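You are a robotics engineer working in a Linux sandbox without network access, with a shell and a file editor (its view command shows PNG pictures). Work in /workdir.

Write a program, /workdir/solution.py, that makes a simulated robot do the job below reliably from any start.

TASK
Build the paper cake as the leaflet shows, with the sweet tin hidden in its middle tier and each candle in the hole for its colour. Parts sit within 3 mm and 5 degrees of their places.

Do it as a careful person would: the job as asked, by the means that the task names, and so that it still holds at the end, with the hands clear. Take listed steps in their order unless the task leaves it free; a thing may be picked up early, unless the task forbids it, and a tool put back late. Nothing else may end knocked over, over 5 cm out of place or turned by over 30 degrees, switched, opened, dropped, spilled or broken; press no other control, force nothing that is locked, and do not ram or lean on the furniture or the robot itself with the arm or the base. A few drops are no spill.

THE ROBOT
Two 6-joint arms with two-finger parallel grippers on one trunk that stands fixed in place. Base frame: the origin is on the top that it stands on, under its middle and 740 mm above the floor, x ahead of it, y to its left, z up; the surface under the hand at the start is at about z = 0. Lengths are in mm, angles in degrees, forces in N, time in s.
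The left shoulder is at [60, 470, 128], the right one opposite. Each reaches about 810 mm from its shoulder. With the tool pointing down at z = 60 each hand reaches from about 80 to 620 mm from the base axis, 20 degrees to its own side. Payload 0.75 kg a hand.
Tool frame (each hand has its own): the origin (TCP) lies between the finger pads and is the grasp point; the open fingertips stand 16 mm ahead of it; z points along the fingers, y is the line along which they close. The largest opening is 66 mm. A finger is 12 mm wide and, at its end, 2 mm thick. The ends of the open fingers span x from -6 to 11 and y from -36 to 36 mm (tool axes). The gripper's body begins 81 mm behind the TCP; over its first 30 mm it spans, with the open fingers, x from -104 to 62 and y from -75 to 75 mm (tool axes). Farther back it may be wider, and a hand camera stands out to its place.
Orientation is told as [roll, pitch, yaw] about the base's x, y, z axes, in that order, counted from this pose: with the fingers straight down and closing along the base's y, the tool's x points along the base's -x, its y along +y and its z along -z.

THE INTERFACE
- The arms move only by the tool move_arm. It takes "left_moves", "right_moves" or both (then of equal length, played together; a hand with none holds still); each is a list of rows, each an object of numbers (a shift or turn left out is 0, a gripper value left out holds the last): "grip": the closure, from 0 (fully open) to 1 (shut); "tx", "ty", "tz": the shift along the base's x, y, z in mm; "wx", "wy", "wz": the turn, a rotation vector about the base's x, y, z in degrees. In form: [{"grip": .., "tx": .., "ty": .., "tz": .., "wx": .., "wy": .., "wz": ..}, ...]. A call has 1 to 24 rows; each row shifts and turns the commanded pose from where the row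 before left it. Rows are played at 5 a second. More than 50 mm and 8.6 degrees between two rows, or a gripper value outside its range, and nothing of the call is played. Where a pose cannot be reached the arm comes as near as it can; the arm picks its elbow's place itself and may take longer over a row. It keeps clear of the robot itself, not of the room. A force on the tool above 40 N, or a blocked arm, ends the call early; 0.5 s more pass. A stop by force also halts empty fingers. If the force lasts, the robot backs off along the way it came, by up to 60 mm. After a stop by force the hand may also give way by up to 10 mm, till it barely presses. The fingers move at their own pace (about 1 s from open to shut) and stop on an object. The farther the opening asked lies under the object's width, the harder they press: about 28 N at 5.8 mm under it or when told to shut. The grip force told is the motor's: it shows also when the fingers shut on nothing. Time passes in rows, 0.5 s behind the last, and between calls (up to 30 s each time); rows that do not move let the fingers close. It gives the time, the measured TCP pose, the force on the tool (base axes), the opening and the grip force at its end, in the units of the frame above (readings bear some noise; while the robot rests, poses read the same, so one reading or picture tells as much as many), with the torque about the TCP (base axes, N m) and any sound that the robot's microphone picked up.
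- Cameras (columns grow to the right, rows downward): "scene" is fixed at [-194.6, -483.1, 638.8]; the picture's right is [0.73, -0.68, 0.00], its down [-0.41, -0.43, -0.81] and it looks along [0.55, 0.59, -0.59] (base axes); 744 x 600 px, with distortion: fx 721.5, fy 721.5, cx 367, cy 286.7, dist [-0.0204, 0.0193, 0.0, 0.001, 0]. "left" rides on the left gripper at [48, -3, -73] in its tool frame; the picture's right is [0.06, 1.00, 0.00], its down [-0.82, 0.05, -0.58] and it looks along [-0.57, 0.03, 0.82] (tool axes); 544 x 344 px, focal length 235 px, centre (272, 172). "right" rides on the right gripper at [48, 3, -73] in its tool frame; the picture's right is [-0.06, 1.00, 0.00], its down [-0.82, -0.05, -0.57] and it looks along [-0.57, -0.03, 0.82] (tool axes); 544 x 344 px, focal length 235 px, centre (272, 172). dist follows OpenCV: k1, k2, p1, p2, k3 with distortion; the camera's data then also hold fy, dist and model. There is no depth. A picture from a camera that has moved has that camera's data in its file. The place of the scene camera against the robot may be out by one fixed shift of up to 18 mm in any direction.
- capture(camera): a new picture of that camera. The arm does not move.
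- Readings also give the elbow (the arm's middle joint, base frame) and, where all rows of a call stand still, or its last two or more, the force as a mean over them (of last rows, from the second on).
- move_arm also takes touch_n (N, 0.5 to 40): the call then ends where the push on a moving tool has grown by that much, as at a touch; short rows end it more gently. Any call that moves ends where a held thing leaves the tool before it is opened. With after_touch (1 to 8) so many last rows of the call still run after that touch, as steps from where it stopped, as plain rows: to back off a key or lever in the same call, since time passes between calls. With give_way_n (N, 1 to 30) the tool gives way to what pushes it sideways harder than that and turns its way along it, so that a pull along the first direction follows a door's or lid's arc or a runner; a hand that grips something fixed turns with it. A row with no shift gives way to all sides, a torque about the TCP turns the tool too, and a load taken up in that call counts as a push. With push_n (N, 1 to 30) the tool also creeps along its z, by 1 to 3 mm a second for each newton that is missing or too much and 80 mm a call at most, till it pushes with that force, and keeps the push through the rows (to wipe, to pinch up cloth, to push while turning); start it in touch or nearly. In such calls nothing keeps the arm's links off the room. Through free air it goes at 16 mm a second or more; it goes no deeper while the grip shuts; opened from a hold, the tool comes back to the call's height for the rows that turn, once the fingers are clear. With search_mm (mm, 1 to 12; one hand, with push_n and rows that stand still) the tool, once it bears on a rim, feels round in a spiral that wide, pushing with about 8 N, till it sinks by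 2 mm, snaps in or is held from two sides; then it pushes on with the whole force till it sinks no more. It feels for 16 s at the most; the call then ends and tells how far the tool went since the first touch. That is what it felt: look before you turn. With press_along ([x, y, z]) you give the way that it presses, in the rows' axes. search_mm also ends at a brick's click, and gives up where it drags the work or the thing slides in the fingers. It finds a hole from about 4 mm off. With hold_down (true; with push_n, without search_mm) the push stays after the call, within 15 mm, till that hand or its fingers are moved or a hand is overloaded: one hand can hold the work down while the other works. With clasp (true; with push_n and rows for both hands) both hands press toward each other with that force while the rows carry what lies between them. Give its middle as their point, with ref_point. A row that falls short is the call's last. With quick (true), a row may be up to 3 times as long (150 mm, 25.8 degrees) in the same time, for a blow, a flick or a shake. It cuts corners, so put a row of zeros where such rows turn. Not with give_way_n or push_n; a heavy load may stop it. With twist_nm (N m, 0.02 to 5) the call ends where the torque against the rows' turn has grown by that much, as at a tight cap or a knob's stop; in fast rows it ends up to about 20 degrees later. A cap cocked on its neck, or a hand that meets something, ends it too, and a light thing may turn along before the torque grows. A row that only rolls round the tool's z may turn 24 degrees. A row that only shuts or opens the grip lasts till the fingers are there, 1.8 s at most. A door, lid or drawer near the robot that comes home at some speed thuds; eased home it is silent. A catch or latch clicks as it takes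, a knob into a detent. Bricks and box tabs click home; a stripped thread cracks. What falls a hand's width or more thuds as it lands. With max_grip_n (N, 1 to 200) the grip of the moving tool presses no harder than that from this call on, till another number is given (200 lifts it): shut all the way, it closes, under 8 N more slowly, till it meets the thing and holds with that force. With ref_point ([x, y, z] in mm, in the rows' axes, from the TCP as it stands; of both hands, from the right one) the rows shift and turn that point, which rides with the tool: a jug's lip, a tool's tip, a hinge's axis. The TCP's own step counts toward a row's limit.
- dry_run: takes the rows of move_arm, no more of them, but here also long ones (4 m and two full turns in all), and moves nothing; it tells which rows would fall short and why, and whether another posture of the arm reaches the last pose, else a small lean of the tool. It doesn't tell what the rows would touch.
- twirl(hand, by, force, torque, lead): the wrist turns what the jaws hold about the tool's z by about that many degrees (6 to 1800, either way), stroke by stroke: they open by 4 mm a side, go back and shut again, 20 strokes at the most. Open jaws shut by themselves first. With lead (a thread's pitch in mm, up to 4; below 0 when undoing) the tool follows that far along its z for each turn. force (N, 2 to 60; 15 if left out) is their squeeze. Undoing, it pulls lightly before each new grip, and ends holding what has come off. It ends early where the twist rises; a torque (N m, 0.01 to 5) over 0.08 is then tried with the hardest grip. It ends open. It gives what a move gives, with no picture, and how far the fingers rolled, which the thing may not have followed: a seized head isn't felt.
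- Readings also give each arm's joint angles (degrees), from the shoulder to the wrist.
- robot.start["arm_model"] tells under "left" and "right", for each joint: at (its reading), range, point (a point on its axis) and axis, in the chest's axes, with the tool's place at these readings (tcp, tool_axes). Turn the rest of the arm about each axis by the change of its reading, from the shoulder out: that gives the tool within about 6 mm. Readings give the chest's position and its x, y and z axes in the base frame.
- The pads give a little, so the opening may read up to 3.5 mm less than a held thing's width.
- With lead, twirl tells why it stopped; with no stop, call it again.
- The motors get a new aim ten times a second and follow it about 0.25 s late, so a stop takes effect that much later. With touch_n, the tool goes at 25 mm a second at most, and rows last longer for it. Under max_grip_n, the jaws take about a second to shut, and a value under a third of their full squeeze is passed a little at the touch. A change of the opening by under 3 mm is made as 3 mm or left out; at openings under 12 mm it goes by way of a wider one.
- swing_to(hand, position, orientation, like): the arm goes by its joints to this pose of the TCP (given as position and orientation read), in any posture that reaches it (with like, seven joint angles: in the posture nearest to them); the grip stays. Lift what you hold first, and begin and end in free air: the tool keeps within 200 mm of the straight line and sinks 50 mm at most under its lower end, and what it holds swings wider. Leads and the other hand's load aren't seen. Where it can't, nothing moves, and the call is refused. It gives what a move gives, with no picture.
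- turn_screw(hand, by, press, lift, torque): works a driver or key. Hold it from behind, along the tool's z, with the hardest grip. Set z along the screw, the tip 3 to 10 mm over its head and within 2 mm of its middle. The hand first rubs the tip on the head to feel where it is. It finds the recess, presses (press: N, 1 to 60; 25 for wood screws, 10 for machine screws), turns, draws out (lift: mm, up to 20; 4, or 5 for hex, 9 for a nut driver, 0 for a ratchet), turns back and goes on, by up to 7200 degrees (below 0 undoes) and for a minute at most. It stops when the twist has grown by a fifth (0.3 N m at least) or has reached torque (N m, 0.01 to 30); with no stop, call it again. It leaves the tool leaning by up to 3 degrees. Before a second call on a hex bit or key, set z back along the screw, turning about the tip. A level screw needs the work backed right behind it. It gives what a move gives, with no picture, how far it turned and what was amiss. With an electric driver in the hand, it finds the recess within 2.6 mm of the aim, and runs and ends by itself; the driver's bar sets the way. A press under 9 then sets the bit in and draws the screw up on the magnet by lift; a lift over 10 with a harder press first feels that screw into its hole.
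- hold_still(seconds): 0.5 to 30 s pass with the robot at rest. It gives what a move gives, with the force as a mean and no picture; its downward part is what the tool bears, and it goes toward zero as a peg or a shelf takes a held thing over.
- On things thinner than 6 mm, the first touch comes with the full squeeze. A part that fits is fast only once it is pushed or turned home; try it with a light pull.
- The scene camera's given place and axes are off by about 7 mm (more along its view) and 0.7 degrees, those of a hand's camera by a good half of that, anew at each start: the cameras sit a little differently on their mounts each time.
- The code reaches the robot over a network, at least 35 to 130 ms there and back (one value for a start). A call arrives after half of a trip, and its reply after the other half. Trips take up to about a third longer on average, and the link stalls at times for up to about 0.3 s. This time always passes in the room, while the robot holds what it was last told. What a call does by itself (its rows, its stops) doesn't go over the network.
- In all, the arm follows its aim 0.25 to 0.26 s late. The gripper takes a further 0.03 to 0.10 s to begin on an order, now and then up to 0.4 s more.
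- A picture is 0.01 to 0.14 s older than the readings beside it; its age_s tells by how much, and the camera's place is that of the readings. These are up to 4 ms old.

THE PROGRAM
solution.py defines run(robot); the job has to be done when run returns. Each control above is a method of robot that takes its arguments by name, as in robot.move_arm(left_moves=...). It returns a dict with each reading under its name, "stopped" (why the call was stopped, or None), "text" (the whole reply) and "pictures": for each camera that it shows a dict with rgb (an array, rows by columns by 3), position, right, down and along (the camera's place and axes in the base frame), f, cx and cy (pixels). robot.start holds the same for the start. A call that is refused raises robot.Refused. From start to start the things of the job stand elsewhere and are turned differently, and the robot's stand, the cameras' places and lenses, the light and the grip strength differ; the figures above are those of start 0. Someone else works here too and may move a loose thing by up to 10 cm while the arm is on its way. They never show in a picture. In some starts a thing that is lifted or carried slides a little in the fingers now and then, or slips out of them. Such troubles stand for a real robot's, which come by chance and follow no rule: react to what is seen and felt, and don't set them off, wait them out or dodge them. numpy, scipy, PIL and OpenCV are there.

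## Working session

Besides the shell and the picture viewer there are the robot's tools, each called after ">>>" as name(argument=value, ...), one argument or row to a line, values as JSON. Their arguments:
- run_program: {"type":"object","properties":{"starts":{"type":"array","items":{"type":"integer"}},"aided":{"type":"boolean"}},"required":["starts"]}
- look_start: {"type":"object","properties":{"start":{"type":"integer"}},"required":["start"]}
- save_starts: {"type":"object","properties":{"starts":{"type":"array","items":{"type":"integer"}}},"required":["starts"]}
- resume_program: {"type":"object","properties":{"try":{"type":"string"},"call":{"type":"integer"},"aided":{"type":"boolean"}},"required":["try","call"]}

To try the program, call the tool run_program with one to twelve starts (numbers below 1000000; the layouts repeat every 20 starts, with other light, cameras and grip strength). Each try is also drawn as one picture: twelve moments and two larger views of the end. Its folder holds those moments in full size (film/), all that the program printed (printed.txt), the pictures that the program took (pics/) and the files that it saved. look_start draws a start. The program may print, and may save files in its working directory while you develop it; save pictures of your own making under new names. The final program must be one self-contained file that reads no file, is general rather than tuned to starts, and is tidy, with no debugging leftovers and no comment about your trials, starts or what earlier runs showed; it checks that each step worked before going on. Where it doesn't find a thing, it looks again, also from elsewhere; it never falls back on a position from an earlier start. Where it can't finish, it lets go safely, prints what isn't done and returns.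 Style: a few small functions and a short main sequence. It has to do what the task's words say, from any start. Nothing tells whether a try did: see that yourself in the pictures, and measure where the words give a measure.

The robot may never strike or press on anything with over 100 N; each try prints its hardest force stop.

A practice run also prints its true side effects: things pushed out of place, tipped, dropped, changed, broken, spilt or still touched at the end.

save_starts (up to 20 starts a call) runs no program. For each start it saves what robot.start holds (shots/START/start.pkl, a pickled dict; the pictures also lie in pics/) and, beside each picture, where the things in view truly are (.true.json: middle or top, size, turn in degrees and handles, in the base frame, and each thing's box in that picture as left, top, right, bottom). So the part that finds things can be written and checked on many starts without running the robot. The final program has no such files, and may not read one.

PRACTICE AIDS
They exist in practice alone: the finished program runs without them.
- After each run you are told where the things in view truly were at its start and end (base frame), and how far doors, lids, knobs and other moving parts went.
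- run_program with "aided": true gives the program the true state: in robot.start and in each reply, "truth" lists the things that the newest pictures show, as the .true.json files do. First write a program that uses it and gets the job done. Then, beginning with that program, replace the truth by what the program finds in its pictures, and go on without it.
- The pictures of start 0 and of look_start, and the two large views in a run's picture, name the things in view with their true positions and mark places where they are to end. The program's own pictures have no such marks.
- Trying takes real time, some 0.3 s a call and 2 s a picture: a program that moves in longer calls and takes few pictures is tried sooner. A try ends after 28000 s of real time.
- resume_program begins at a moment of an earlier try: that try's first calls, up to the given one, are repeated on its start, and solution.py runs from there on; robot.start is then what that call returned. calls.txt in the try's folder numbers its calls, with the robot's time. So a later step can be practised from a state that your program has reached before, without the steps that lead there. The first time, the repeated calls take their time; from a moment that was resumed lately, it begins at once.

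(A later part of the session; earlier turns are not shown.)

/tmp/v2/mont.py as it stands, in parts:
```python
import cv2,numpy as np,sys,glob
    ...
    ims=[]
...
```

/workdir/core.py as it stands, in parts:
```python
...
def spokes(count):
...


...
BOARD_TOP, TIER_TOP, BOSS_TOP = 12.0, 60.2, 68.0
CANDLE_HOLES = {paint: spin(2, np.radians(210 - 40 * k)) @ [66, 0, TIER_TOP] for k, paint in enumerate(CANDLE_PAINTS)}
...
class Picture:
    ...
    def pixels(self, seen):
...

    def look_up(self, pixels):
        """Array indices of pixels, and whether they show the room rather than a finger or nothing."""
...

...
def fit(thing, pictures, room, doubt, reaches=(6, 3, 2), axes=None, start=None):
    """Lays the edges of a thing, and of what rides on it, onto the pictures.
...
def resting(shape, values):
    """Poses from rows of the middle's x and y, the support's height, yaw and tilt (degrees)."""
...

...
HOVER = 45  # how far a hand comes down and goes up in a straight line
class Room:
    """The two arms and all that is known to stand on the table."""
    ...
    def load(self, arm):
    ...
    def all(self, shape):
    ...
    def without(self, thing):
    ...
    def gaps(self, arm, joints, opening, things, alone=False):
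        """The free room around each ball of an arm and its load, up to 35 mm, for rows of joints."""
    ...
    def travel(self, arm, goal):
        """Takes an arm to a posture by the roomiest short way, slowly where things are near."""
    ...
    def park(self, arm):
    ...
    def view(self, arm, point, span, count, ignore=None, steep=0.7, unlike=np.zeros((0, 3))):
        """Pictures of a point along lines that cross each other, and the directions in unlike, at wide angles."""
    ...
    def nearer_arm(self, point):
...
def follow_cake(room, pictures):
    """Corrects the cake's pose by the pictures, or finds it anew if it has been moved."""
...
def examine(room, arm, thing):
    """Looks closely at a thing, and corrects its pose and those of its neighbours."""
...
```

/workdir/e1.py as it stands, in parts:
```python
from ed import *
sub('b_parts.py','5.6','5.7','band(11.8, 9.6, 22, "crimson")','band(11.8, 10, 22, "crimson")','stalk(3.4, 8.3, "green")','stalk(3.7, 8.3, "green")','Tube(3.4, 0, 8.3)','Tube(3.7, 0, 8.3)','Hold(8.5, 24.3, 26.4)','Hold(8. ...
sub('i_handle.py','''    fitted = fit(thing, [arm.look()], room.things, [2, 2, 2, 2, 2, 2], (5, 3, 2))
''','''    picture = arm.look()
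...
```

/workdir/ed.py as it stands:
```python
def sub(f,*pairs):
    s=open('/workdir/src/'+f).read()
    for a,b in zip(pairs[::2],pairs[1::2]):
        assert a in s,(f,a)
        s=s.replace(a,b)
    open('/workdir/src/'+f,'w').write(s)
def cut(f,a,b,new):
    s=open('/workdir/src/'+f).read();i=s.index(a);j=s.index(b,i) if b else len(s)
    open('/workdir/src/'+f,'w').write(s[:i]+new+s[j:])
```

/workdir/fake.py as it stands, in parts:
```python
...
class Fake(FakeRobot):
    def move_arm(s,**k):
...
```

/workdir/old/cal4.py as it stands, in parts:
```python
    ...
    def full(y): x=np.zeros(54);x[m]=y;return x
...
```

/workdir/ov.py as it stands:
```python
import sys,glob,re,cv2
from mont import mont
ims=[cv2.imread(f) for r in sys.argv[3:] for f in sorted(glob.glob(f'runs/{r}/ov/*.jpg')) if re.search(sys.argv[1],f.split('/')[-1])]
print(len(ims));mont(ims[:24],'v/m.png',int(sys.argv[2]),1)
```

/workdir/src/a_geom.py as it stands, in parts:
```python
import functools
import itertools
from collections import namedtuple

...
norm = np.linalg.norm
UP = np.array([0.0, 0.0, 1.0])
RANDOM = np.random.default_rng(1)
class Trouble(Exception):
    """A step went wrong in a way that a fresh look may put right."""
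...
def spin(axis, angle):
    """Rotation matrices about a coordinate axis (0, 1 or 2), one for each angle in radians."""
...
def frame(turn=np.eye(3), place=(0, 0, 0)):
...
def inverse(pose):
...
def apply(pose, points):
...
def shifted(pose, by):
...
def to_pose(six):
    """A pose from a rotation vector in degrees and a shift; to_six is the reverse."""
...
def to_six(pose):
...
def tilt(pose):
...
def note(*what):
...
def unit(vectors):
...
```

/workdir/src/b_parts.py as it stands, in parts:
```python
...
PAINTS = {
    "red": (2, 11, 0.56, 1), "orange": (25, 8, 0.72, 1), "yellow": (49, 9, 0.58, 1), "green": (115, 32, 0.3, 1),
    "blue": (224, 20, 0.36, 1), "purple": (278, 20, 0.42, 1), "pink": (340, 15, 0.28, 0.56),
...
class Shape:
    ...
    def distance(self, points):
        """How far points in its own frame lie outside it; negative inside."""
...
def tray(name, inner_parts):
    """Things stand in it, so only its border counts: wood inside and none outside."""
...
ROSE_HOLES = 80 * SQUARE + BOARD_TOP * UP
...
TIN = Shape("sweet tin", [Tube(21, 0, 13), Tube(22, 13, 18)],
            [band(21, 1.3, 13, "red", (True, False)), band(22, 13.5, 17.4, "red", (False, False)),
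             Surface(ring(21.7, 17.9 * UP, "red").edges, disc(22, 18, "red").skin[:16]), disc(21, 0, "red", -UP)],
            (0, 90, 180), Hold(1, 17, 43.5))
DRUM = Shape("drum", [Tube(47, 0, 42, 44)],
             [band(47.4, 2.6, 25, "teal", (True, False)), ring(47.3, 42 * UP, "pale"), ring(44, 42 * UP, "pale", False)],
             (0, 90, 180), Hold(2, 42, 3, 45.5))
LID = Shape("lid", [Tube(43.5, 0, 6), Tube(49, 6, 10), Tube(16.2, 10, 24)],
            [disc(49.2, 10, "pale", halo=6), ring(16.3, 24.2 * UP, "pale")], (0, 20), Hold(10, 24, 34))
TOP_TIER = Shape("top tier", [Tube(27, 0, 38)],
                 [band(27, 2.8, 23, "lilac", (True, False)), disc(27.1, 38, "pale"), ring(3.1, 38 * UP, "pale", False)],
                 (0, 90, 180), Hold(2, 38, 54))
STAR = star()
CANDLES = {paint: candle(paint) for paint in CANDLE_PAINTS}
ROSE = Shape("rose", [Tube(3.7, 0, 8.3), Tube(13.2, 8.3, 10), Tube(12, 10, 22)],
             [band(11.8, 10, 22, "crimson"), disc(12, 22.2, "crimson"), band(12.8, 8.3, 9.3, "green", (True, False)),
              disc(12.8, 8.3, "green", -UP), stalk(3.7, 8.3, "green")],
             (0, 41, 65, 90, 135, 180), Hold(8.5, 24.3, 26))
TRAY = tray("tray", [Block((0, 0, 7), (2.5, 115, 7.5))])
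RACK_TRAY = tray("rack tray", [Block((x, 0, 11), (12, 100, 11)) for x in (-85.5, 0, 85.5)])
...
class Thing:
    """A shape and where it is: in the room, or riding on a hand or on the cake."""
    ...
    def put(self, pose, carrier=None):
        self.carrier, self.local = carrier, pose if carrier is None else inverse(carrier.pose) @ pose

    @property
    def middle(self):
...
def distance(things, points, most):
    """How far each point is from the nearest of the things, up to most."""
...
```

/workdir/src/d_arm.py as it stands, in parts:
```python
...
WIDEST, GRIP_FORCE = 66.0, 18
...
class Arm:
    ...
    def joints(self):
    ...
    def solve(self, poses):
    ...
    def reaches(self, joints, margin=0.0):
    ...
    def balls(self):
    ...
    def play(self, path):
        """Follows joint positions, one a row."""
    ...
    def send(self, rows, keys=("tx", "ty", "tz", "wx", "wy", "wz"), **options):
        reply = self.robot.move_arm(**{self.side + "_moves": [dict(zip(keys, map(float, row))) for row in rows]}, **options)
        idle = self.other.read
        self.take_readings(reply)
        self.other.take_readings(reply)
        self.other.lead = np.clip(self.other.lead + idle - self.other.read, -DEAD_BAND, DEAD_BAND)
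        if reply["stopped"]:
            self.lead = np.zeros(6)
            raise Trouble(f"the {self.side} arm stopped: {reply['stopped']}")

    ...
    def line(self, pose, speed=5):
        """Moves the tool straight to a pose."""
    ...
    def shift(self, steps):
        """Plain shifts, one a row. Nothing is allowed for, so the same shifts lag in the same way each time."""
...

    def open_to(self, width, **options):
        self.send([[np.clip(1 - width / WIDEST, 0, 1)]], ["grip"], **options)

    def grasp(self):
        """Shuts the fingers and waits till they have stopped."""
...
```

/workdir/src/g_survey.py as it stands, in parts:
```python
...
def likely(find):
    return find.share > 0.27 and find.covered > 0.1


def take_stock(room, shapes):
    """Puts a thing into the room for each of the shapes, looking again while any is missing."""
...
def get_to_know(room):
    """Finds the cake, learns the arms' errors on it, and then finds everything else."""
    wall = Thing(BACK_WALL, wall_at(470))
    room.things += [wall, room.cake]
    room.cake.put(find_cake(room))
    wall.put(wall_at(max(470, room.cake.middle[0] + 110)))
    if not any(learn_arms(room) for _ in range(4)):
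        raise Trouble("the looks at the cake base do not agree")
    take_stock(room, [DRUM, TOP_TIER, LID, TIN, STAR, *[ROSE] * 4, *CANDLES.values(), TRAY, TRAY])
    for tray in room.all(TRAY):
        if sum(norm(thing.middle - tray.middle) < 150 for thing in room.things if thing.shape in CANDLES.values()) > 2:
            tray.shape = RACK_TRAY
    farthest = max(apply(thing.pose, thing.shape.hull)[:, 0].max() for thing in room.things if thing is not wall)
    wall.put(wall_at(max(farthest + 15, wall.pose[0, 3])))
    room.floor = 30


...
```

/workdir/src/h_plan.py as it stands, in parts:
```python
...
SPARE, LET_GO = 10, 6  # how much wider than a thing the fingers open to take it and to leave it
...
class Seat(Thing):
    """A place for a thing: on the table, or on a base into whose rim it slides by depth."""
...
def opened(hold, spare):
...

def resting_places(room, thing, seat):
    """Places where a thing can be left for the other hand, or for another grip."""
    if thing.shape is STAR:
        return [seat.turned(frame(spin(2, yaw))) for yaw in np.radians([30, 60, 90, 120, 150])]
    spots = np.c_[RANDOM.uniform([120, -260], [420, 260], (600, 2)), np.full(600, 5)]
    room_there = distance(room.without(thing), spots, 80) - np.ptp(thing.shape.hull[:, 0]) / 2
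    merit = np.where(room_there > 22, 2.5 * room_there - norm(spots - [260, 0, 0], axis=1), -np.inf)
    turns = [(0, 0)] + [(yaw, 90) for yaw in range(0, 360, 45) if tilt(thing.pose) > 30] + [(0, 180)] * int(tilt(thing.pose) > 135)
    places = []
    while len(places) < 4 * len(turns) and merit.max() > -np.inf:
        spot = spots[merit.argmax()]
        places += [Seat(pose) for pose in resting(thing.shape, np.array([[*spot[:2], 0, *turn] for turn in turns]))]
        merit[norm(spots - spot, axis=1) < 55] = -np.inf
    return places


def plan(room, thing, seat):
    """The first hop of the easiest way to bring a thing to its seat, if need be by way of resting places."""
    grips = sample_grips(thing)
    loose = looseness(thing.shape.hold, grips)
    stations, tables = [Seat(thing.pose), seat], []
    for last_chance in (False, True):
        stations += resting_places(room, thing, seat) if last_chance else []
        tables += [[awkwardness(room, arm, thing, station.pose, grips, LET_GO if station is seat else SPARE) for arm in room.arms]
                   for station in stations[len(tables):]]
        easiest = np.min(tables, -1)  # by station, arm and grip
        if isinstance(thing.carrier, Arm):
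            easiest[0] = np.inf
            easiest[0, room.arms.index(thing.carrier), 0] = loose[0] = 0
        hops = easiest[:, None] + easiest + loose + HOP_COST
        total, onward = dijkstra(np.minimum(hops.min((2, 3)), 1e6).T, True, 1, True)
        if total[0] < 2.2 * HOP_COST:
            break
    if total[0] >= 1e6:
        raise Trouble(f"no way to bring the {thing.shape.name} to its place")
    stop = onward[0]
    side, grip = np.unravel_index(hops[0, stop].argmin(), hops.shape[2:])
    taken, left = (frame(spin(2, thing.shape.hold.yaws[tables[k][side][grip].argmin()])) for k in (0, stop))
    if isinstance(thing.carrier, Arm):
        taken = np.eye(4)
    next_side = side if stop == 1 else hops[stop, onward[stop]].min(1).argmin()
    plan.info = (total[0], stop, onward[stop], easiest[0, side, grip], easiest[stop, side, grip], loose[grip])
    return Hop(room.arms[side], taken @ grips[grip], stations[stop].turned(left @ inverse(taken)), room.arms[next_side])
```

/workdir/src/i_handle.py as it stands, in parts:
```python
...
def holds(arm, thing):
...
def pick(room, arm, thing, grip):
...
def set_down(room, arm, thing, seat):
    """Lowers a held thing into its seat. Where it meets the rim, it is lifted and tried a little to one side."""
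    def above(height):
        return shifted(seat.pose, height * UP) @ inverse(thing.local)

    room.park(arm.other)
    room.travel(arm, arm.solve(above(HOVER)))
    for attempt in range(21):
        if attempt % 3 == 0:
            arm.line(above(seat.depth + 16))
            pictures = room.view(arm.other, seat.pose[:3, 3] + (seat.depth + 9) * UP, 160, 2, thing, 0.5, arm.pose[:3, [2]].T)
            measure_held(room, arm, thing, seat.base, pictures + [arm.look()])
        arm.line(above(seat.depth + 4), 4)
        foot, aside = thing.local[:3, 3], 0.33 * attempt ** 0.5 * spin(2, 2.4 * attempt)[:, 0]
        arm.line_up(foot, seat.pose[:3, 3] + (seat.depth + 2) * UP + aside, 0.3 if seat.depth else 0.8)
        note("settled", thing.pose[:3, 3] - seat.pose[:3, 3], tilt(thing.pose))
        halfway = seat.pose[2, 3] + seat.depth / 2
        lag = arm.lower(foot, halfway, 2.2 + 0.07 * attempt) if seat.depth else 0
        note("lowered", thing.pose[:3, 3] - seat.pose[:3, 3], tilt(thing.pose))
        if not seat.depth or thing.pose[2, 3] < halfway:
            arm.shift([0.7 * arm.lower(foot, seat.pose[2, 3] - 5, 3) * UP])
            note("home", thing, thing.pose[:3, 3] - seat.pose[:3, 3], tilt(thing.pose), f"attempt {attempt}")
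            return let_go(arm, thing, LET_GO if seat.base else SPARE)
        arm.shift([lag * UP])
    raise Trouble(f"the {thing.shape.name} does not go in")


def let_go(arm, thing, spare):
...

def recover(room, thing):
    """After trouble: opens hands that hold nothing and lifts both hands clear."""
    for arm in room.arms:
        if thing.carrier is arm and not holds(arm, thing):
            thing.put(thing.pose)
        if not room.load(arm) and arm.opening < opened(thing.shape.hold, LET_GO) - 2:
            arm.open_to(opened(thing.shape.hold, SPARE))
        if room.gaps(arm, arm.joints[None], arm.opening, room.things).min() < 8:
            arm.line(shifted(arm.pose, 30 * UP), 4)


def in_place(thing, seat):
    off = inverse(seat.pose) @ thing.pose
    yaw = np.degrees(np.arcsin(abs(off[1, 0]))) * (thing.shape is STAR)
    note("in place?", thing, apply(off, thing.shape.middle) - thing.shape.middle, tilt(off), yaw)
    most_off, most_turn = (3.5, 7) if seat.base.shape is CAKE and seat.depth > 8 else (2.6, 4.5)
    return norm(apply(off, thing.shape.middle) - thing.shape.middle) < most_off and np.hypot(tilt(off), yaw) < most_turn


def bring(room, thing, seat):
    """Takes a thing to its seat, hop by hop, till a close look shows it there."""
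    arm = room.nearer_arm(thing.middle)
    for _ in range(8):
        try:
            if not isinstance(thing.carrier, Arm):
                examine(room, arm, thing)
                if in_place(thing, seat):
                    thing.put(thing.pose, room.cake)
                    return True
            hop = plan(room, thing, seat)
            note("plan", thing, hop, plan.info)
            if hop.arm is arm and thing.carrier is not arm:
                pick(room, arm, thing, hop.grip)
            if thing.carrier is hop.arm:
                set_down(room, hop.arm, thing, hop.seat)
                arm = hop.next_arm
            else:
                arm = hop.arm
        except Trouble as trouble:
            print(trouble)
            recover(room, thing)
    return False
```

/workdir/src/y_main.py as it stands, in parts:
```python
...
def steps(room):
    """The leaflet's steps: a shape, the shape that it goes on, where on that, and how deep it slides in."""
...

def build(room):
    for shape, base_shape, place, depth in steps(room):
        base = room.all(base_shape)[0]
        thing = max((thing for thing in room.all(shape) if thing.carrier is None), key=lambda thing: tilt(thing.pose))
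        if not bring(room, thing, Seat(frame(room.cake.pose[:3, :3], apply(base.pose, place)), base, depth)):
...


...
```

```bash
cd /workdir && export OMP_NUM_THREADS=1 OPENBLAS_NUM_THREADS=1; python - <<'E'
from ed import *
sub('b_parts.py','''        self.carrier, self.local = carrier, pose if carrier is None else inverse(carrier.pose) @ pose
''','''        local = pose if carrier is None else inverse(carrier.pose) @ pose
        self.carrier, self.local = carrier, to_pose(to_six(local))  # the round trip keeps the axes square
''')
sub('d_arm.py','''        reply = self.robot.move_arm(**{self.side + "_moves": [dict(zip(keys, map(float, row))) for row in rows]}, **options)
''','''        moves = {self.side + "_moves": [dict(zip(keys, map(float, row))) for row in rows]}
        try:
            reply = self.robot.move_arm(**moves, **options)
        except self.robot.Refused as refusal:
            raise Trouble(f"a move of the {self.side} arm was refused: {refusal}") from refusal
''','''    def open_to(self, width''','''    def hoist(self, by):
        """Lifts the tool with the shoulder alone, so that it does not drag what it rests on."""
        self.play(self.joints[None] - [0, by / norm((self.pose[:3, 3] - self.shoulder)[:2]), 0, 0, 0, 0])

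    def open_to(self, width''')
sub('h_plan.py','''def resting_places(room, thing, seat):''','''def free_spots(room, thing):
    """Up to four spots on the table between the arms that have room for a thing, the best first."""
    spots = np.c_[RANDOM.uniform([120, -260], [420, 260], (600, 2)), np.full(600, 5)]
    room_there = distance(room.without(thing), spots, 80) - np.ptp(thing.shape.hull[:, 0]) / 2
    merit = np.where(room_there > 22, 2.5 * room_there - norm(spots - [260, 0, 0], axis=1), -np.inf)
    best = []
    while len(best) < 4 and merit.max() > -np.inf:
        best.append(spots[merit.argmax(), :2])
        merit[norm(spots[:, :2] - best[-1], axis=1) < 55] = -np.inf
    return best


def resting_places(room, thing, seat):''')
cut('h_plan.py','''    spots = np.c_[RANDOM.uniform([120, -260], [420, 260], (600, 2)), np.full(600, 5)]
    room_there = distance(room.without(thing), spots, 80) - np.ptp(thing.shape.hull[:, 0]) / 2
    merit = np.where(room_there > 22, 2.5 * room_there - norm(spots - [260, 0, 0], axis=1), -np.inf)
    turns''','def plan(','''    turns = [(0, 0)] + [(yaw, 90) for yaw in range(0, 360, 45) if tilt(thing.pose) > 30] + [(0, 180)] * int(tilt(thing.pose) > 135)
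    return [Seat(pose) for spot in free_spots(room, thing)
            for pose in resting(thing.shape, np.array([[*spot, 0, *turn] for turn in turns]))]


''')
sub('i_handle.py','''        foot, aside = thing.local[:3, 3], 0.33 * attempt ** 0.5 * spin(2, 2.4 * attempt)[:, 0]
''','''        foot, inward = thing.local[:3, 3], unit((arm.shoulder - seat.pose[:3, 3]) * [1, 1, 0])
        aside = 0.4 * inward + 0.33 * attempt ** 0.5 * spin(2, 2.4 * attempt) @ inward  # a pressed foot slides outward
''','''        arm.shift([lag * UP])
''','''        arm.hoist(lag + 6)
''','''np.arcsin(abs(off[1, 0]))''','''np.arctan2(abs(off[1, 0]), abs(off[0, 0]))''')
cut('i_handle.py','def recover(','def in_place','''def lay_aside(room, arm, thing):
    """Lays a held thing on a free spot of the table, tilted as it is."""
    centres, radii = arm.balls()
    lowest = min((centres[:, 2] - radii).min(), apply(thing.pose, thing.shape.hull)[:, 2].min())
    turned = frame(spin(2, np.radians(np.arange(0, 360, 15)))) @ shifted(arm.pose, -np.r_[thing.middle[:2], lowest])
    poses = np.array([shifted(turned, [*spot, 1]) for spot in free_spots(room, thing)]).reshape(-1, 4, 4)
    poses = poses[arm.reaches(arm.solve(poses)) & arm.reaches(arm.solve(shifted(poses, HOVER * UP)))]
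    if not len(poses):
        raise Trouble(f"there is no room to lay the {thing.shape.name} down")
    best = poses[room.gaps(arm, arm.solve(poses), WIDEST, room.without(thing), alone=True).mean(1).argmax()]
    room.park(arm.other)
    room.travel(arm, arm.solve(shifted(best, HOVER * UP)))
    arm.line(best)
    let_go(arm, thing, SPARE)


def recover(room, thing, regrip):
    """After trouble: opens hands that hold nothing, lifts both clear and, for a new grip, lays the thing down."""
    for arm in room.arms:
        if thing.carrier is arm:
            arm.grasp()
            if not holds(arm, thing):
                thing.put(thing.pose)
        if not room.load(arm) and arm.opening < opened(thing.shape.hold, LET_GO) - 2:
            arm.open_to(opened(thing.shape.hold, SPARE))
        if room.gaps(arm, arm.joints[None], arm.opening, room.things).min() < 8:
            arm.line(shifted(arm.pose, 30 * UP), 4)
    if regrip and thing.carrier in room.arms:
        lay_aside(room, thing.carrier, thing)


''')
cut('i_handle.py','def bring(',None,'''def advance(room, arm, thing, seat):
    """Makes the next hop toward the seat if it is this arm's. Returns the arm whose turn it is then."""
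    hop = plan(room, thing, seat)
    note("plan", thing, hop, plan.info)
    if thing.carrier is not hop.arm:
        if hop.arm is not arm:
            return hop.arm
        pick(room, arm, thing, hop.grip)
    set_down(room, hop.arm, thing, hop.seat)
    return hop.next_arm


def bring(room, thing, seat):
    """Takes a thing to its seat, hop by hop, till a close look shows it there."""
    arm, troubles = room.nearer_arm(thing.middle), 0
    for _ in range(20):
        try:
            if thing.carrier not in room.arms:
                examine(room, arm, thing)
                if in_place(thing, seat):
                    thing.put(thing.pose, room.cake)
                    return True
            arm = advance(room, arm, thing, seat)
        except Trouble as trouble:
            print(trouble)
            troubles += 1
            with contextlib.suppress(Trouble):
                recover(room, thing, regrip=troubles % 3 == 0)
            if troubles == 9:
                break
    return False
''')
sub('a_geom.py','import functools','import contextlib\nimport functools')
E
./build.sh; cat src/y_main.py | head -5; python -c "import core"
```

```text
# ---------------------------------------------------------------- the job

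def steps(room):
```

```bash
cd /workdir && export OMP_NUM_THREADS=1 OPENBLAS_NUM_THREADS=1; python - <<'E'
import re,glob,collections,numpy as np
R=collections.defaultdict(list)
for f in glob.glob('runs/02[01]*/notes.txt'):
    for l in open(f):
        m=re.search(r'\] (examine|stock) (.*?) c(-?[\d.]+) s([\d.]+)',l)
        if m: R[m[2],m[1]].append((float(m[3]),float(m[4])))
for k in sorted(R):
    v=np.array(R[k]);print(k,len(v),'c',np.sort(v[:,0])[:3],np.median(v[:,0]).round(2),'s',np.sort(v[:,1])[:3],np.median(v[:,1]).round(2))
E
python ov.py '^0659_examine|^0[56].._examine_orange' 6 021_start0
```

```text
('blue candle', 'examine') 11 c [0.4  0.5  0.52] 0.57 s [0.56 0.66 0.68] 0.72
('blue candle', 'stock') 6 c [0.16 0.2  0.33] 0.34 s [0.44 0.49 0.5 ] 0.5
('drum', 'examine') 8 c [0.27 0.32 0.39] 0.42 s [0.83 0.85 0.88] 0.9
('drum', 'stock') 6 c [0.22 0.25 0.27] 0.28 s [0.8  0.81 0.82] 0.82
('green candle', 'examine') 10 c [0.46 0.53 0.54] 0.64 s [0.71 0.71 0.73] 0.75
('green candle', 'stock') 6 c [0.42 0.46 0.54] 0.54 s [0.57 0.63 0.63] 0.64
('lid', 'examine') 8 c [1.59 1.73 1.83] 2.38 s [0.85 0.88 0.91] 0.92
('lid', 'stock') 6 c [2.14 2.47 2.59] 2.8 s [0.83 0.86 0.87] 0.87
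('orange candle', 'examine') 15 c [0.12 0.23 0.32] 0.41 s [0.48 0.48 0.54] 0.68
('orange candle', 'stock') 6 c [0.33 0.37 0.38] 0.44 s [0.57 0.57 0.58] 0.6
('pink candle', 'examine') 15 c [0.3  0.34 0.38] 0.46 s [0.6  0.61 0.64] 0.7
('pink candle', 'stock') 6 c [0.23 0.25 0.3 ] 0.3 s [0.45 0.5  0.55] 0.55
('purple candle', 'examine') 11 c [0.31 0.33 0.38] 0.41 s [0.59 0.61 0.61] 0.66
('purple candle', 'stock') 6 c [0.14 0.22 0.23] 0.24 s [0.45 0.5  0.53] 0.54
('red candle', 'examine') 22 c [0.39 0.49 0.51] 0.64 s [0.6  0.65 0.67] 0.72
('red candle', 'stock') 6 c [0.42 0.45 0.45] 0.48 s [0.57 0.59 0.62] 0.63
('rose', 'examine') 53 c [0.46 0.5  0.54] 0.71 s [0.36 0.42 0.45] 0.54
('rose', 'stock') 24 c [0.45 0.45 0.49] 0.59 s [0.45 0.45 0.46] 0.52
('star', 'examine') 8 c [0.48 0.58 0.59] 0.64 s [0.45 0.5  0.53] 0.57
('star', 'stock') 6 c [0.47 0.48 0.56] 0.57 s [0.46 0.51 0.54] 0.55
('sweet tin', 'examine') 8 c [0.39 0.44 0.48] 0.54 s [0.67 0.67 0.76] 0.79
('sweet tin', 'stock') 6 c [0.34 0.38 0.45] 0.51 s [0.71 0.81 0.82] 0.83
('top tier', 'examine') 8 c [0.85 0.95 1.09] 1.12 s [0.8  0.87 0.87] 0.88
('top tier', 'stock') 6 c [0.91 0.92 0.97] 1.02 s [0.69 0.69 0.74] 0.74
('tray', 'stock') 12 c [1.84 1.94 1.99] 2.24 s [0.57 0.6  0.64] 0.68
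('yellow candle', 'examine') 19 c [0.43 0.43 0.44] 0.55 s [0.62 0.66 0.67] 0.73
('yellow candle', 'stock') 6 c [0.42 0.42 0.47] 0.47 s [0.6  0.62 0.63] 0.64
9
```

View /workdir/v/m.png

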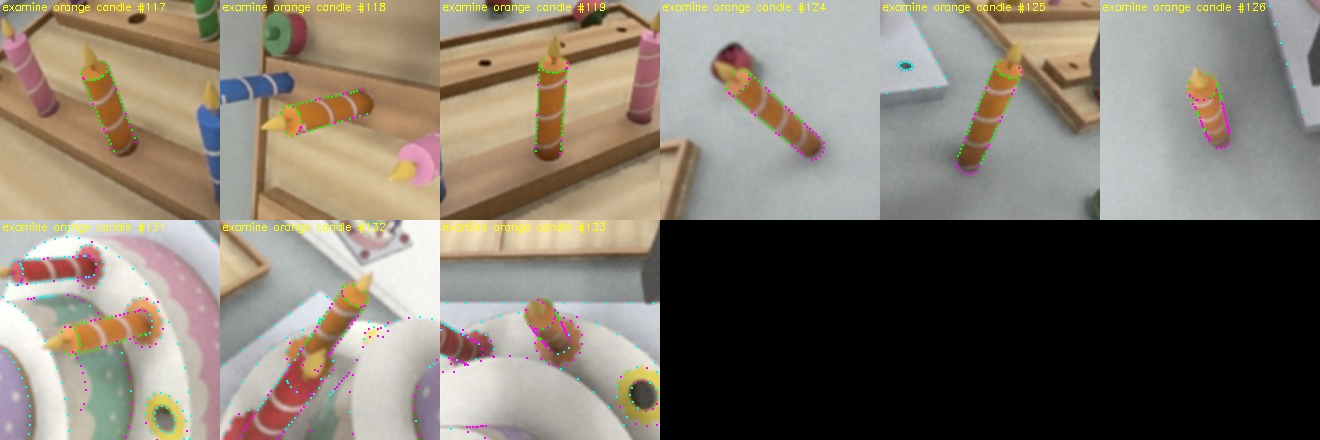

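```bash
cd /workdir && export OMP_NUM_THREADS=1 OPENBLAS_NUM_THREADS=1; ls runs | tr '\n' ' '; cat > t25.py <<'E'
from meas import *
import glob
seen=set()
for run in sorted(glob.glob('runs/*'),reverse=True):
    k=run.split('start')[-1]
    if k in seen: continue
    try:
        d,A,P=load(run);cake=[T for n,T,c in P[22].e['things'] if n=='cake base'][0] if 'things' in P[22].e else d['cake']
    except Exception as e: continue
    seen.add(k)
    for side in A:
        out={}
        for p in P[4:22]:
            if p.arm is not A[side]: continue
            for name,pts in [('w',52*spokes(12)+TIER_TOP*UP)]+[(c,h+8.8*spokes(10)) for c,h in CANDLE_HOLES.items()]:
                i,ok=p.look_up(p.pixels(apply(inverse(p.camera)@cake,pts)));out.setdefault(name,[]).extend(p.rgb[i][ok])
        m={n:np.median(v,0) for n,v in out.items()};h={n:cv2.cvtColor(v[None,None],cv2.COLOR_RGB2HSV)[0,0] for n,v in m.items()}
        print(k,side[0],m['w'],*[f"{n[:2]} {h[n][0]:.0f}/{h[n][1]:.2f}" for n in CANDLE_HOLES])
E
python t25.py
```

```text
002_start1 003_start0 004_start0 004_start4 004_start8 005_start0 006_start0 006_start1 006_start2 006_start3 006_start4 006_start5 006_start6 006_start7 006_start8 006_start9 007_start10 007_start11 007_start12 007_start13 007_start23 007_start27 008_start11 008_start12 008_start13 008_start27 009_start11 010_start13 011_start0 011_start4 012_start0 013_start0 014_start0 015_start0 016_start0 016_start4 017_start0 018_start0 019_start0 020_start0 020_start4 021_start0 021_start1 021_start2 021_start3 3 l [0.85 0.83 0.77] re 2/0.65 or 27/0.73 ye 52/0.68 gr 126/0.50 bl 220/0.58 pu 272/0.49 pi 336/0.35
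3 r [0.88 0.85 0.79] re 1/0.64 or 26/0.70 ye 51/0.69 gr 127/0.50 bl 221/0.64 pu 272/0.58 pi 333/0.38
2 l [0.93 0.89 0.8 ] re 2/0.69 or 28/0.73 ye 51/0.72 gr 121/0.50 bl 220/0.60 pu 276/0.51 pi 339/0.37
2 r [0.91 0.88 0.82] re 2/0.63 or 25/0.66 ye 52/0.65 gr 125/0.48 bl 220/0.62 pu 271/0.55 pi 333/0.39
1 l [0.91 0.89 0.83] re 1/0.66 or 28/0.73 ye 53/0.71 gr 126/0.51 bl 219/0.60 pu 272/0.47 pi 330/0.35
1 r [0.97 0.93 0.87] re 1/0.65 or 28/0.72 ye 52/0.70 gr 127/0.52 bl 221/0.64 pu 272/0.57 pi 334/0.36
0 l [0.91 0.9  0.86] re 0/0.63 or 25/0.70 ye 53/0.67 gr 130/0.51 bl 220/0.64 pu 268/0.54 pi 329/0.35
0 r [0.92 0.89 0.83] re 1/0.65 or 27/0.69 ye 51/0.66 gr 125/0.49 bl 220/0.63 pu 270/0.55 pi 333/0.37
4 l [0.94 0.91 0.84] re 1/0.68 or 26/0.71 ye 51/0.67 gr 126/0.50 bl 221/0.53 pu 274/0.49 pi 333/0.33
4 r [0.97 0.92 0.86] re 3/0.64 or 27/0.70 ye 51/0.70 gr 125/0.48 bl 220/0.56 pu 275/0.49 pi 334/0.33
13 l [0.9  0.84 0.77] re 1/0.70 or 26/0.76 ye 50/0.75 gr 125/0.52 bl 220/0.66 pu 274/0.57 pi 336/0.41
13 r [0.78 0.74 0.69] re 1/0.69 or 26/0.74 ye 49/0.71 gr 123/0.49 bl 222/0.64 pu 272/0.60 pi 335/0.43
27 l [0.87 0.81 0.74] re 1/0.71 or 26/0.75 ye 48/0.72 gr 125/0.51 bl 220/0.62 pu 277/0.57 pi 337/0.42
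27 r [0.89 0.83 0.77] re 1/0.73 or 26/0.78 ye 48/0.74 gr 124/0.48 bl 222/0.61 pu 276/0.57 pi 337/0.41
12 l [0.97 0.93 0.87] re 1/0.67 or 28/0.70 ye 51/0.70 gr 126/0.50 bl 222/0.64 pu 270/0.56 pi 332/0.40
12 r [0.87 0.83 0.79] re 1/0.66 or 27/0.69 ye 51/0.69 gr 127/0.53 bl 221/0.66 pu 271/0.57 pi 331/0.36
11 l [0.88 0.84 0.78] re 1/0.67 or 25/0.75 ye 51/0.76 gr 126/0.55 bl 221/0.66 pu 273/0.55 pi 336/0.39
11 r [0.91 0.87 0.81] re 2/0.62 or 26/0.65 ye 50/0.61 gr 121/0.40 bl 223/0.56 pu 273/0.54 pi 335/0.40
10 l [0.83 0.77 0.69] re 2/0.71 or 26/0.76 ye 48/0.74 gr 123/0.52 bl 221/0.55 pu 282/0.50 pi 341/0.41
10 r [0.93 0.89 0.82] re 2/0.64 or 26/0.69 ye 50/0.70 gr 124/0.49 bl 221/0.63 pu 273/0.56 pi 335/0.39
9 l [0.81 0.79 0.72] re 1/0.62 or 27/0.69 ye 50/0.66 gr 119/0.42 bl 223/0.53 pu 275/0.48 pi 338/0.35
9 r [0.92 0.93 0.9 ] re 359/0.61 or 28/0.60 ye 55/0.60 gr 130/0.52 bl 220/0.68 pu 268/0.60 pi 324/0.36
8 l [0.79 0.79 0.75] re 1/0.60 or 25/0.64 ye 51/0.67 gr 128/0.48 bl 221/0.61 pu 266/0.51 pi 330/0.34
8 r [0.82 0.79 0.74] re 0/0.67 or 28/0.73 ye 51/0.72 gr 127/0.54 bl 220/0.67 pu 271/0.61 pi 333/0.41
7 l [0.7  0.68 0.64] re 1/0.68 or 28/0.75 ye 52/0.69 gr 129/0.53 bl 220/0.66 pu 270/0.57 pi 334/0.40
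7 r [0.86 0.87 0.85] re 0/0.64 or 29/0.69 ye 56/0.66 gr 133/0.51 bl 220/0.64 pu 264/0.54 pi 325/0.33
6 l [0.83 0.83 0.79] re 1/0.62 or 27/0.70 ye 54/0.69 gr 129/0.53 bl 223/0.60 pu 265/0.46 pi 331/0.34
6 r [0.8  0.77 0.7 ] re 2/0.68 or 25/0.74 ye 50/0.70 gr 124/0.52 bl 221/0.64 pu 273/0.57 pi 336/0.40
5 l [0.83 0.79 0.72] re 2/0.65 or 24/0.72 ye 50/0.71 gr 124/0.49 bl 221/0.63 pu 273/0.54 pi 339/0.38
5 r [0.94 0.89 0.83] re 1/0.67 or 26/0.73 ye 49/0.75 gr 125/0.54 bl 220/0.67 pu 275/0.58 pi 338/0.41
```

```bash
cd /workdir && export OMP_NUM_THREADS=1 OPENBLAS_NUM_THREADS=1; python - <<'E'
from ed import *
sub('b_parts.py','"orange": (25, 8, 0.72, 1)','"orange": (25, 8, 0.7, 1)',
'''TRAY = tray("tray"''','''PARTS = [TIN, DRUM, LID, TOP_TIER, STAR, *CANDLES.values(), *[ROSE] * 4]
TRAY = tray("tray"''')
sub('g_survey.py','return find.share > 0.27 and find.covered > 0.1','return find.share > 0.27 and find.covered > max(0.5 - find.share, 0)',
'take_stock(room, [DRUM, TOP_TIER, LID, TIN, STAR, *[ROSE] * 4, *CANDLES.values(), TRAY, TRAY])','take_stock(room, [DRUM, TOP_TIER, LID, TIN, STAR, *[ROSE] * 4, *CANDLES.values(), TRAY, TRAY])')
sub('i_handle.py','''    """Takes a thing to its seat, hop by hop, till a close look shows it there."""
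''','''    """Takes a thing to its seat, hop by hop, till a close look shows it there."""
    thing.put(thing.pose)
''','''                    thing.put(thing.pose, room.cake)
                    return True
''','''                    return thing.put(thing.pose, room.cake)
''','''                break
    return False
''','''                break
    raise Trouble(f"the {thing.shape.name} could not be put in its place")
''')
cut('y_main.py','def build(',None,'''def next_loose(room, shape):
    """A thing of this shape that is not yet on the cake, the one that lies worst first."""
    if all(thing.carrier for thing in room.all(shape)):
        take_stock(room, PARTS)
    loose = [thing for thing in room.all(shape) if not thing.carrier]
    if not loose:
        raise Trouble(f"the {shape.name} is nowhere to be seen")
    return max(loose, key=lambda thing: tilt(thing.pose))


def build(room):
    """Does the steps in their order. Returns the seat of each thing."""
    seats = {}
    for shape, base_shape, place, depth in steps(room):
        thing, base = next_loose(room, shape), room.all(base_shape)[0]
        seats[thing] = Seat(frame(room.cake.pose[:3, :3], apply(base.pose, place)), base, depth)
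        bring(room, thing, seats[thing])
    return seats


def look_over(room, seats):
    """Looks at the finished cake from its corners and puts right any decoration that has shifted."""
    corners = apply(room.cake.pose, ROSE_HOLES + 40 * UP)
    pictures = [picture for corner in corners for picture in room.view(room.nearer_arm(corner), corner, 230, 2)]
    with contextlib.suppress(Trouble):
        follow_cake(room, pictures)
    for thing, seat in seats.items():
        if thing.shape not in (TIN, DRUM, LID, TOP_TIER):
            seen = fit(thing, pictures, room.things, [1, 1, 1, 1, 1, 1])
            note("over", thing, seen)
            if seen.share < 0.2 or not in_place(Thing(thing.shape, seen.pose), seat):
                bring(room, thing, seat)


def stand_back(room):
    """Lays down whatever a hand still holds and takes both hands clear."""
    for arm in sorted(room.arms, key=lambda arm: not room.load(arm)):
        with contextlib.suppress(Trouble):
            if room.load(arm):
                lay_aside(room, arm, room.load(arm))
            room.park(arm)


def run(robot):
    room = Room(robot)
    try:
        get_to_know(room)
        look_over(room, build(room))
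    except Trouble as trouble:
        missing = Counter(PARTS) - Counter(thing.shape for thing in room.things if thing.carrier is room.cake)
        print(f"Not done, as {trouble}. Still to be placed:", ", ".join(shape.name for shape in missing.elements()))
    stand_back(room)
''')
sub('a_geom.py','from collections import namedtuple','from collections import Counter, namedtuple')
E
./build.sh; python -c "import core"; cat mode.json
```

```text
{}
```

>>> run_program(
  starts=[5,6,7,8,9,10],
  aided=true,
)

```text
start 5: the program ran to its end; ended at 3404 s after 1415 calls; force stops 0; side effects: none; picture: runs/022_start5/film.png
truly, at the start (base frame, mm): paper cake base middle [324.0, -21.0, 34.0], turned -87.0 degrees; middle tier drum middle [373.0, 202.0, 29.0], turned -103.0 degrees; sweet tin middle [387.0, 294.0, 17.0], turned -125.0 degrees; tier lid middle [242.0, 232.0, 20.0], turned -103.0 degrees; top tier middle [270.0, 346.0, 27.0], turned -103.0 degrees; star topper middle [423.0, -346.0, 45.0], turned -85.0 degrees; red paper candle middle [413.0, -239.0, 46.0], turned -85.0 degrees; orange paper candle middle [333.0, -300.0, 46.0], turned -85.0 degrees; yellow paper candle middle [323.0, -193.0, 46.0], turned -85.0 degrees; green paper candle middle [418.0, -292.0, 46.0], turned -85.0 degrees; blue paper candle middle [338.0, -354.0, 46.0], turned -85.0 degrees; purple paper candle middle [408.0, -185.0, 46.0], turned -85.0 degrees; pink paper candle middle [328.0, -246.0, 46.0], turned -85.0 degrees; paper rose middle [136.0, -169.0, 12.0], turned 25.0 degrees; paper rose middle [216.0, -261.0, 20.0], turned 128.0 degrees; paper rose middle [248.0, -308.0, 23.0], turned -85.0 degrees
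truly, at the end (base frame, mm): paper cake base middle [321.0, -22.0, 34.0], turned -87.0 degrees; middle tier drum middle [321.0, -22.0, 81.0], turned 68.0 degrees; tier lid middle [320.0, -22.0, 107.0], turned -158.0 degrees; top tier middle [320.0, -22.0, 124.0], turned -54.0 degrees; star topper middle [320.0, -22.0, 163.0], turned -88.0 degrees; red paper candle middle [285.0, 34.0, 83.0], turned -170.0 degrees; orange paper candle middle [329.0, 43.0, 83.0], turned -95.0 degrees; yellow paper candle middle [369.0, 22.0, 83.0], turned -160.0 degrees; green paper candle middle [387.0, -19.0, 83.0], turned -15.0 degrees; pink paper candle middle [290.0, -81.0, 83.0], turned -147.0 degrees; paper rose middle [244.0, -105.0, 17.0], turned -172.0 degrees; paper rose middle [237.0, 54.0, 17.0], turned -83.0 degrees; candle tray middle [330.0, -273.0, 11.0], turned -85.0 degrees; tier tray middle [318.0, 268.0, 8.0], turned -103.0 degrees
no free way for the right arm
the fingers cannot get down to the yellow candle
the fingers cannot get down to the yellow candle
the rose had moved

start 6: the program ran to its end; ended at 3795 s after 1631 calls; force stops 0; side effects: none; picture: runs/022_start6/film.png
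truly, at the start (base frame, mm): paper cake base middle [407.0, 45.0, 34.0], turned -98.0 degrees; middle tier drum middle [433.0, 253.0, 29.0], turned -90.0 degrees; sweet tin middle [398.0, 389.0, 17.0], turned 135.0 degrees; tier lid middle [299.0, 253.0, 20.0], turned -90.0 degrees; top tier middle [300.0, 370.0, 27.0], turned -90.0 degrees; star topper middle [442.0, -311.0, 45.0], turned -94.0 degrees; red paper candle middle [449.0, -203.0, 46.0], turned -94.0 degrees; orange paper candle middle [361.0, -252.0, 46.0], turned -94.0 degrees; yellow paper candle middle [368.0, -144.0, 46.0], turned -94.0 degrees; green paper candle middle [446.0, -257.0, 46.0], turned -94.0 degrees; blue paper candle middle [357.0, -306.0, 46.0], turned -94.0 degrees; purple paper candle middle [452.0, -149.0, 46.0], turned -94.0 degrees; pink paper candle middle [364.0, -198.0, 46.0], turned -94.0 degrees; paper rose middle [247.0, -82.0, 13.0], turned -180.0 degrees; paper rose middle [253.0, -175.0, 19.0], turned -24.0 degrees; paper rose middle [191.0, -184.0, 12.0], turned -88.0 degrees
truly, at the end (base frame, mm): paper cake base middle [393.0, 37.0, 34.0], turned -101.0 degrees; middle tier drum middle [393.0, 36.0, 81.0], turned 56.0 degrees; tier lid middle [392.0, 36.0, 107.0], turned 126.0 degrees; top tier middle [392.0, 36.0, 124.0], turned 125.0 degrees; star topper middle [392.0, 36.0, 163.0], turned -101.0 degrees; red paper candle middle [371.0, 99.0, 83.0], turned 155.0 degrees; orange paper candle middle [416.0, 98.0, 83.0], turned -74.0 degrees; yellow paper candle middle [450.0, 69.0, 83.0], turned -156.0 degrees; green paper candle middle [457.0, 25.0, 83.0], turned -84.0 degrees; blue paper candle middle [434.0, -14.0, 83.0], turned -93.0 degrees; purple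 paper candle middle [392.0, -29.0, 83.0], turned 27.0 degrees; pink paper candle middle [350.0, -13.0, 83.0], turned -66.0 degrees; paper rose middle [329.0, 130.0, 17.0], turned -67.0 degrees; paper rose middle [299.0, -27.0, 17.0], turned 17.0 degrees; paper rose middle [457.0, -56.0, 17.0], turned -101.0 degrees; paper rose middle [486.0, 101.0, 17.0], turned 42.0 degrees
the fingers missed the drum

start 7: the program ran to its end; ended at 3216 s after 1319 calls; force stops 0; side effects: none; picture: runs/022_start7/film.png
truly, at the start (base frame, mm): paper cake base middle [381.0, 33.0, 34.0], turned 82.0 degrees; middle tier drum middle [433.0, 239.0, 29.0], turned -84.0 degrees; sweet tin middle [439.0, 370.0, 17.0], turned 16.0 degrees; tier lid middle [288.0, 249.0, 20.0], turned -96.0 degrees; top tier middle [301.0, 365.0, 27.0], turned -96.0 degrees; star topper middle [439.0, -315.0, 45.0], turned -95.0 degrees; red paper candle middle [449.0, -208.0, 46.0], turned -95.0 degrees; orange paper candle middle [359.0, -254.0, 46.0], turned -95.0 degrees; yellow paper candle middle [369.0, -146.0, 46.0], turned -95.0 degrees; green paper candle middle [444.0, -262.0, 46.0], turned -95.0 degrees; blue paper candle middle [354.0, -307.0, 46.0], turned -95.0 degrees; purple paper candle middle [454.0, -154.0, 46.0], turned -95.0 degrees; pink paper candle middle [364.0, -200.0, 46.0], turned -95.0 degrees; paper rose middle [181.0, -122.0, 12.0], turned -99.0 degrees; paper rose middle [228.0, -132.0, 11.0], turned -100.0 degrees; paper rose middle [336.0, -204.0, 20.0], turned -108.0 degrees
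truly, at the end (base frame, mm): paper cake base middle [381.0, 33.0, 34.0], turned 82.0 degrees; middle tier drum middle [380.0, 33.0, 81.0], turned -128.0 degrees; tier lid middle [380.0, 34.0, 107.0], turned -143.0 degrees; top tier middle [380.0, 33.0, 124.0], turned -84.0 degrees; star topper middle [381.0, 34.0, 163.0], turned -97.0 degrees; orange paper candle middle [360.0, -30.0, 83.0], turned 157.0 degrees; yellow paper candle middle [324.0, -2.0, 83.0], turned 139.0 degrees; green paper candle middle [315.0, 42.0, 83.0], turned -169.0 degrees; blue paper candle middle [337.0, 82.0, 83.0], turned -102.0 degrees; purple paper candle middle [379.0, 99.0, 83.0], turned -134.0 degrees; pink paper candle middle [421.0, 84.0, 83.0], turned -172.0 degrees; paper rose middle [290.0, -35.0, 17.0], turned 106.0 degrees; paper rose middle [313.0, 124.0, 17.0], turned -65.0 degrees; tier tray middle [363.0, 294.0, 8.0], turned -95.0 degrees; candle tray middle [361.0, -226.0, 11.0], turned -95.0 degrees
the fingers missed the drum
the fingers cannot get down to the pink candle
the rose had moved
cannot see how the rose lies in the hand

start 8: the program ran to its end; ended at 3558 s after 1502 calls; force stops 0; side effects: none; picture: runs/022_start8/film.png
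truly, at the start (base frame, mm): paper cake base middle [344.0, 50.0, 34.0], turned -4.0 degrees; middle tier drum middle [420.0, 245.0, 29.0], turned -97.0 degrees; sweet tin middle [451.0, 336.0, 17.0], turned 171.0 degrees; tier lid middle [287.0, 263.0, 20.0], turned -97.0 degrees; top tier middle [303.0, 378.0, 27.0], turned -97.0 degrees; star topper middle [450.0, -296.0, 45.0], turned -90.0 degrees; red paper candle middle [450.0, -188.0, 46.0], turned -90.0 degrees; orange paper candle middle [365.0, -242.0, 46.0], turned -90.0 degrees; yellow paper candle middle [365.0, -134.0, 46.0], turned -90.0 degrees; green paper candle middle [450.0, -242.0, 46.0], turned -90.0 degrees; blue paper candle middle [365.0, -296.0, 46.0], turned -90.0 degrees; purple paper candle middle [450.0, -134.0, 46.0], turned -90.0 degrees; pink paper candle middle [365.0, -188.0, 46.0], turned -90.0 degrees; paper rose middle [187.0, -157.0, 12.0], turned 164.0 degrees; paper rose middle [291.0, -344.0, 12.0], turned 23.0 degrees; paper rose middle [251.0, -180.0, 19.0], turned 25.0 degrees
truly, at the end (base frame, mm): paper cake base middle [341.0, 52.0, 34.0], turned -4.0 degrees; middle tier drum middle [341.0, 52.0, 81.0], turned -127.0 degrees; tier lid middle [341.0, 52.0, 107.0], turned -97.0 degrees; top tier middle [341.0, 51.0, 124.0], turned 152.0 degrees; star topper middle [341.0, 51.0, 163.0], turned 176.0 degrees; red paper candle middle [282.0, 23.0, 83.0], turned -66.0 degrees; orange paper candle middle [277.0, 68.0, 83.0], turned 155.0 degrees; yellow paper candle middle [302.0, 105.0, 83.0], turned -83.0 degrees; green paper candle middle [345.0, 118.0, 83.0], turned -47.0 degrees; purple paper candle middle [407.0, 59.0, 83.0], turned -137.0 degrees; pink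 paper candle middle [396.0, 15.0, 83.0], turned -39.0 degrees; paper rose middle [416.0, -33.0, 17.0], turned -163.0 degrees; paper rose middle [267.0, 137.0, 17.0], turned -118.0 degrees; paper rose middle [256.0, -23.0, 17.0], turned 12.0 degrees; tier tray middle [359.0, 306.0, 8.0], turned -97.0 degrees; candle tray middle [363.0, -215.0, 11.0], turned -90.0 degrees
no free way for the left arm
the fingers cannot get down to the yellow candle

start 9: the program ran to its end; ended at 4451 s after 2024 calls; force stops 0; side effects: none; picture: runs/022_start9/film.png
truly, at the start (base frame, mm): paper cake base middle [324.0, -26.0, 34.0], turned -5.0 degrees; middle tier drum middle [383.0, 213.0, 29.0], turned -95.0 degrees; sweet tin middle [429.0, 404.0, 9.0], turned 56.0 degrees; tier lid middle [250.0, 226.0, 20.0], turned -95.0 degrees; top tier middle [262.0, 318.0, 27.0], turned -95.0 degrees; star topper middle [397.0, -360.0, 45.0], turned -91.0 degrees; red paper candle middle [399.0, -252.0, 46.0], turned -91.0 degrees; orange paper candle middle [313.0, -305.0, 46.0], turned -91.0 degrees; yellow paper candle middle [314.0, -197.0, 46.0], turned -91.0 degrees; green paper candle middle [398.0, -306.0, 46.0], turned -91.0 degrees; blue paper candle middle [312.0, -359.0, 46.0], turned -91.0 degrees; purple paper candle middle [399.0, -198.0, 46.0], turned -91.0 degrees; pink paper candle middle [314.0, -251.0, 46.0], turned -91.0 degrees; paper rose middle [135.0, -221.0, 12.0], turned 110.0 degrees; paper rose middle [146.0, -148.0, 12.0], turned 91.0 degrees; paper rose middle [286.0, -266.0, 20.0], turned 159.0 degrees
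truly, at the end (base frame, mm): paper cake base middle [323.0, -23.0, 34.0], turned -4.0 degrees; middle tier drum middle [323.0, -23.0, 81.0], turned -144.0 degrees; tier lid middle [323.0, -22.0, 107.0], turned -178.0 degrees; top tier middle [322.0, -22.0, 124.0], turned 12.0 degrees; star topper middle [323.0, -22.0, 163.0], turned -34.0 degrees; red paper candle middle [264.0, -51.0, 83.0], turned -49.0 degrees; orange paper candle middle [259.0, -6.0, 83.0], turned -49.0 degrees; yellow paper candle middle [285.0, 31.0, 83.0], turned -76.0 degrees; green paper candle middle [328.0, 43.0, 83.0], turned -19.0 degrees; blue paper candle middle [369.0, 24.0, 83.0], turned 13.0 degrees; purple paper candle middle [389.0, -16.0, 83.0], turned -75.0 degrees; pink paper candle middle [378.0, -60.0, 83.0], turned 34.0 degrees; paper rose middle [408.0, 51.0, 17.0], turned -105.0 degrees; paper rose middle [249.0, 63.0, 17.0], turned 39.0 degrees; paper rose middle [237.0, -97.0, 17.0], turned 72.0 degrees; candle tray middle [312.0, -278.0, 11.0], turned -91.0 degrees
the rose had moved
the rose does not go in
the rose does not go in
cannot see how the rose lies in the hand
cannot see how the rose lies in the hand
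no way to bring the rose to its place

start 10: the program ran to its end; ended at 3363 s after 1466 calls; force stops 0; side effects: none; picture: runs/022_start10/film.png
truly, at the start (base frame, mm): paper cake base middle [310.0, 63.0, 34.0], turned -95.0 degrees; middle tier drum middle [383.0, 253.0, 29.0], turned -90.0 degrees; sweet tin middle [418.0, 338.0, 17.0], turned 89.0 degrees; tier lid middle [249.0, 253.0, 20.0], turned -90.0 degrees; top tier middle [250.0, 370.0, 27.0], turned -90.0 degrees; star topper middle [400.0, -296.0, 45.0], turned -90.0 degrees; red paper candle middle [400.0, -188.0, 46.0], turned -90.0 degrees; orange paper candle middle [315.0, -242.0, 46.0], turned -90.0 degrees; yellow paper candle middle [315.0, -134.0, 46.0], turned -90.0 degrees; green paper candle middle [400.0, -242.0, 46.0], turned -90.0 degrees; blue paper candle middle [315.0, -296.0, 46.0], turned -90.0 degrees; purple paper candle middle [400.0, -134.0, 46.0], turned -90.0 degrees; pink paper candle middle [315.0, -188.0, 46.0], turned -90.0 degrees; paper rose middle [165.0, -85.0, 12.0], turned 82.0 degrees; paper rose middle [203.0, -148.0, 19.0], turned -130.0 degrees; paper rose middle [156.0, -170.0, 12.0], turned -10.0 degrees
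truly, at the end (base frame, mm): paper cake base middle [309.0, 61.0, 34.0], turned -96.0 degrees; middle tier drum middle [310.0, 61.0, 81.0], turned 56.0 degrees; tier lid middle [309.0, 60.0, 107.0], turned 174.0 degrees; top tier middle [310.0, 60.0, 124.0], turned -24.0 degrees; star topper middle [310.0, 60.0, 163.0], turned -96.0 degrees; red paper candle middle [283.0, 121.0, 83.0], turned 30.0 degrees; orange paper candle middle [328.0, 124.0, 83.0], turned 169.0 degrees; green paper candle middle [375.0, 54.0, 83.0], turned -54.0 degrees; blue paper candle middle [355.0, 13.0, 83.0], turned -84.0 degrees; purple paper candle middle [313.0, -5.0, 83.0], turned -108.0 degrees; pink paper candle middle [270.0, 8.0, 83.0], turned -27.0 degrees; paper rose middle [239.0, 150.0, 17.0], turned -14.0 degrees; paper rose middle [381.0, -27.0, 17.0], turned -73.0 degrees; paper rose middle [221.0, -9.0, 17.0], turned 98.0 degrees; tier tray middle [315.0, 305.0, 8.0], turned -90.0 degrees; candle tray middle [312.0, -215.0, 11.0], turned -90.0 degrees
the fingers cannot get down to the rose
```

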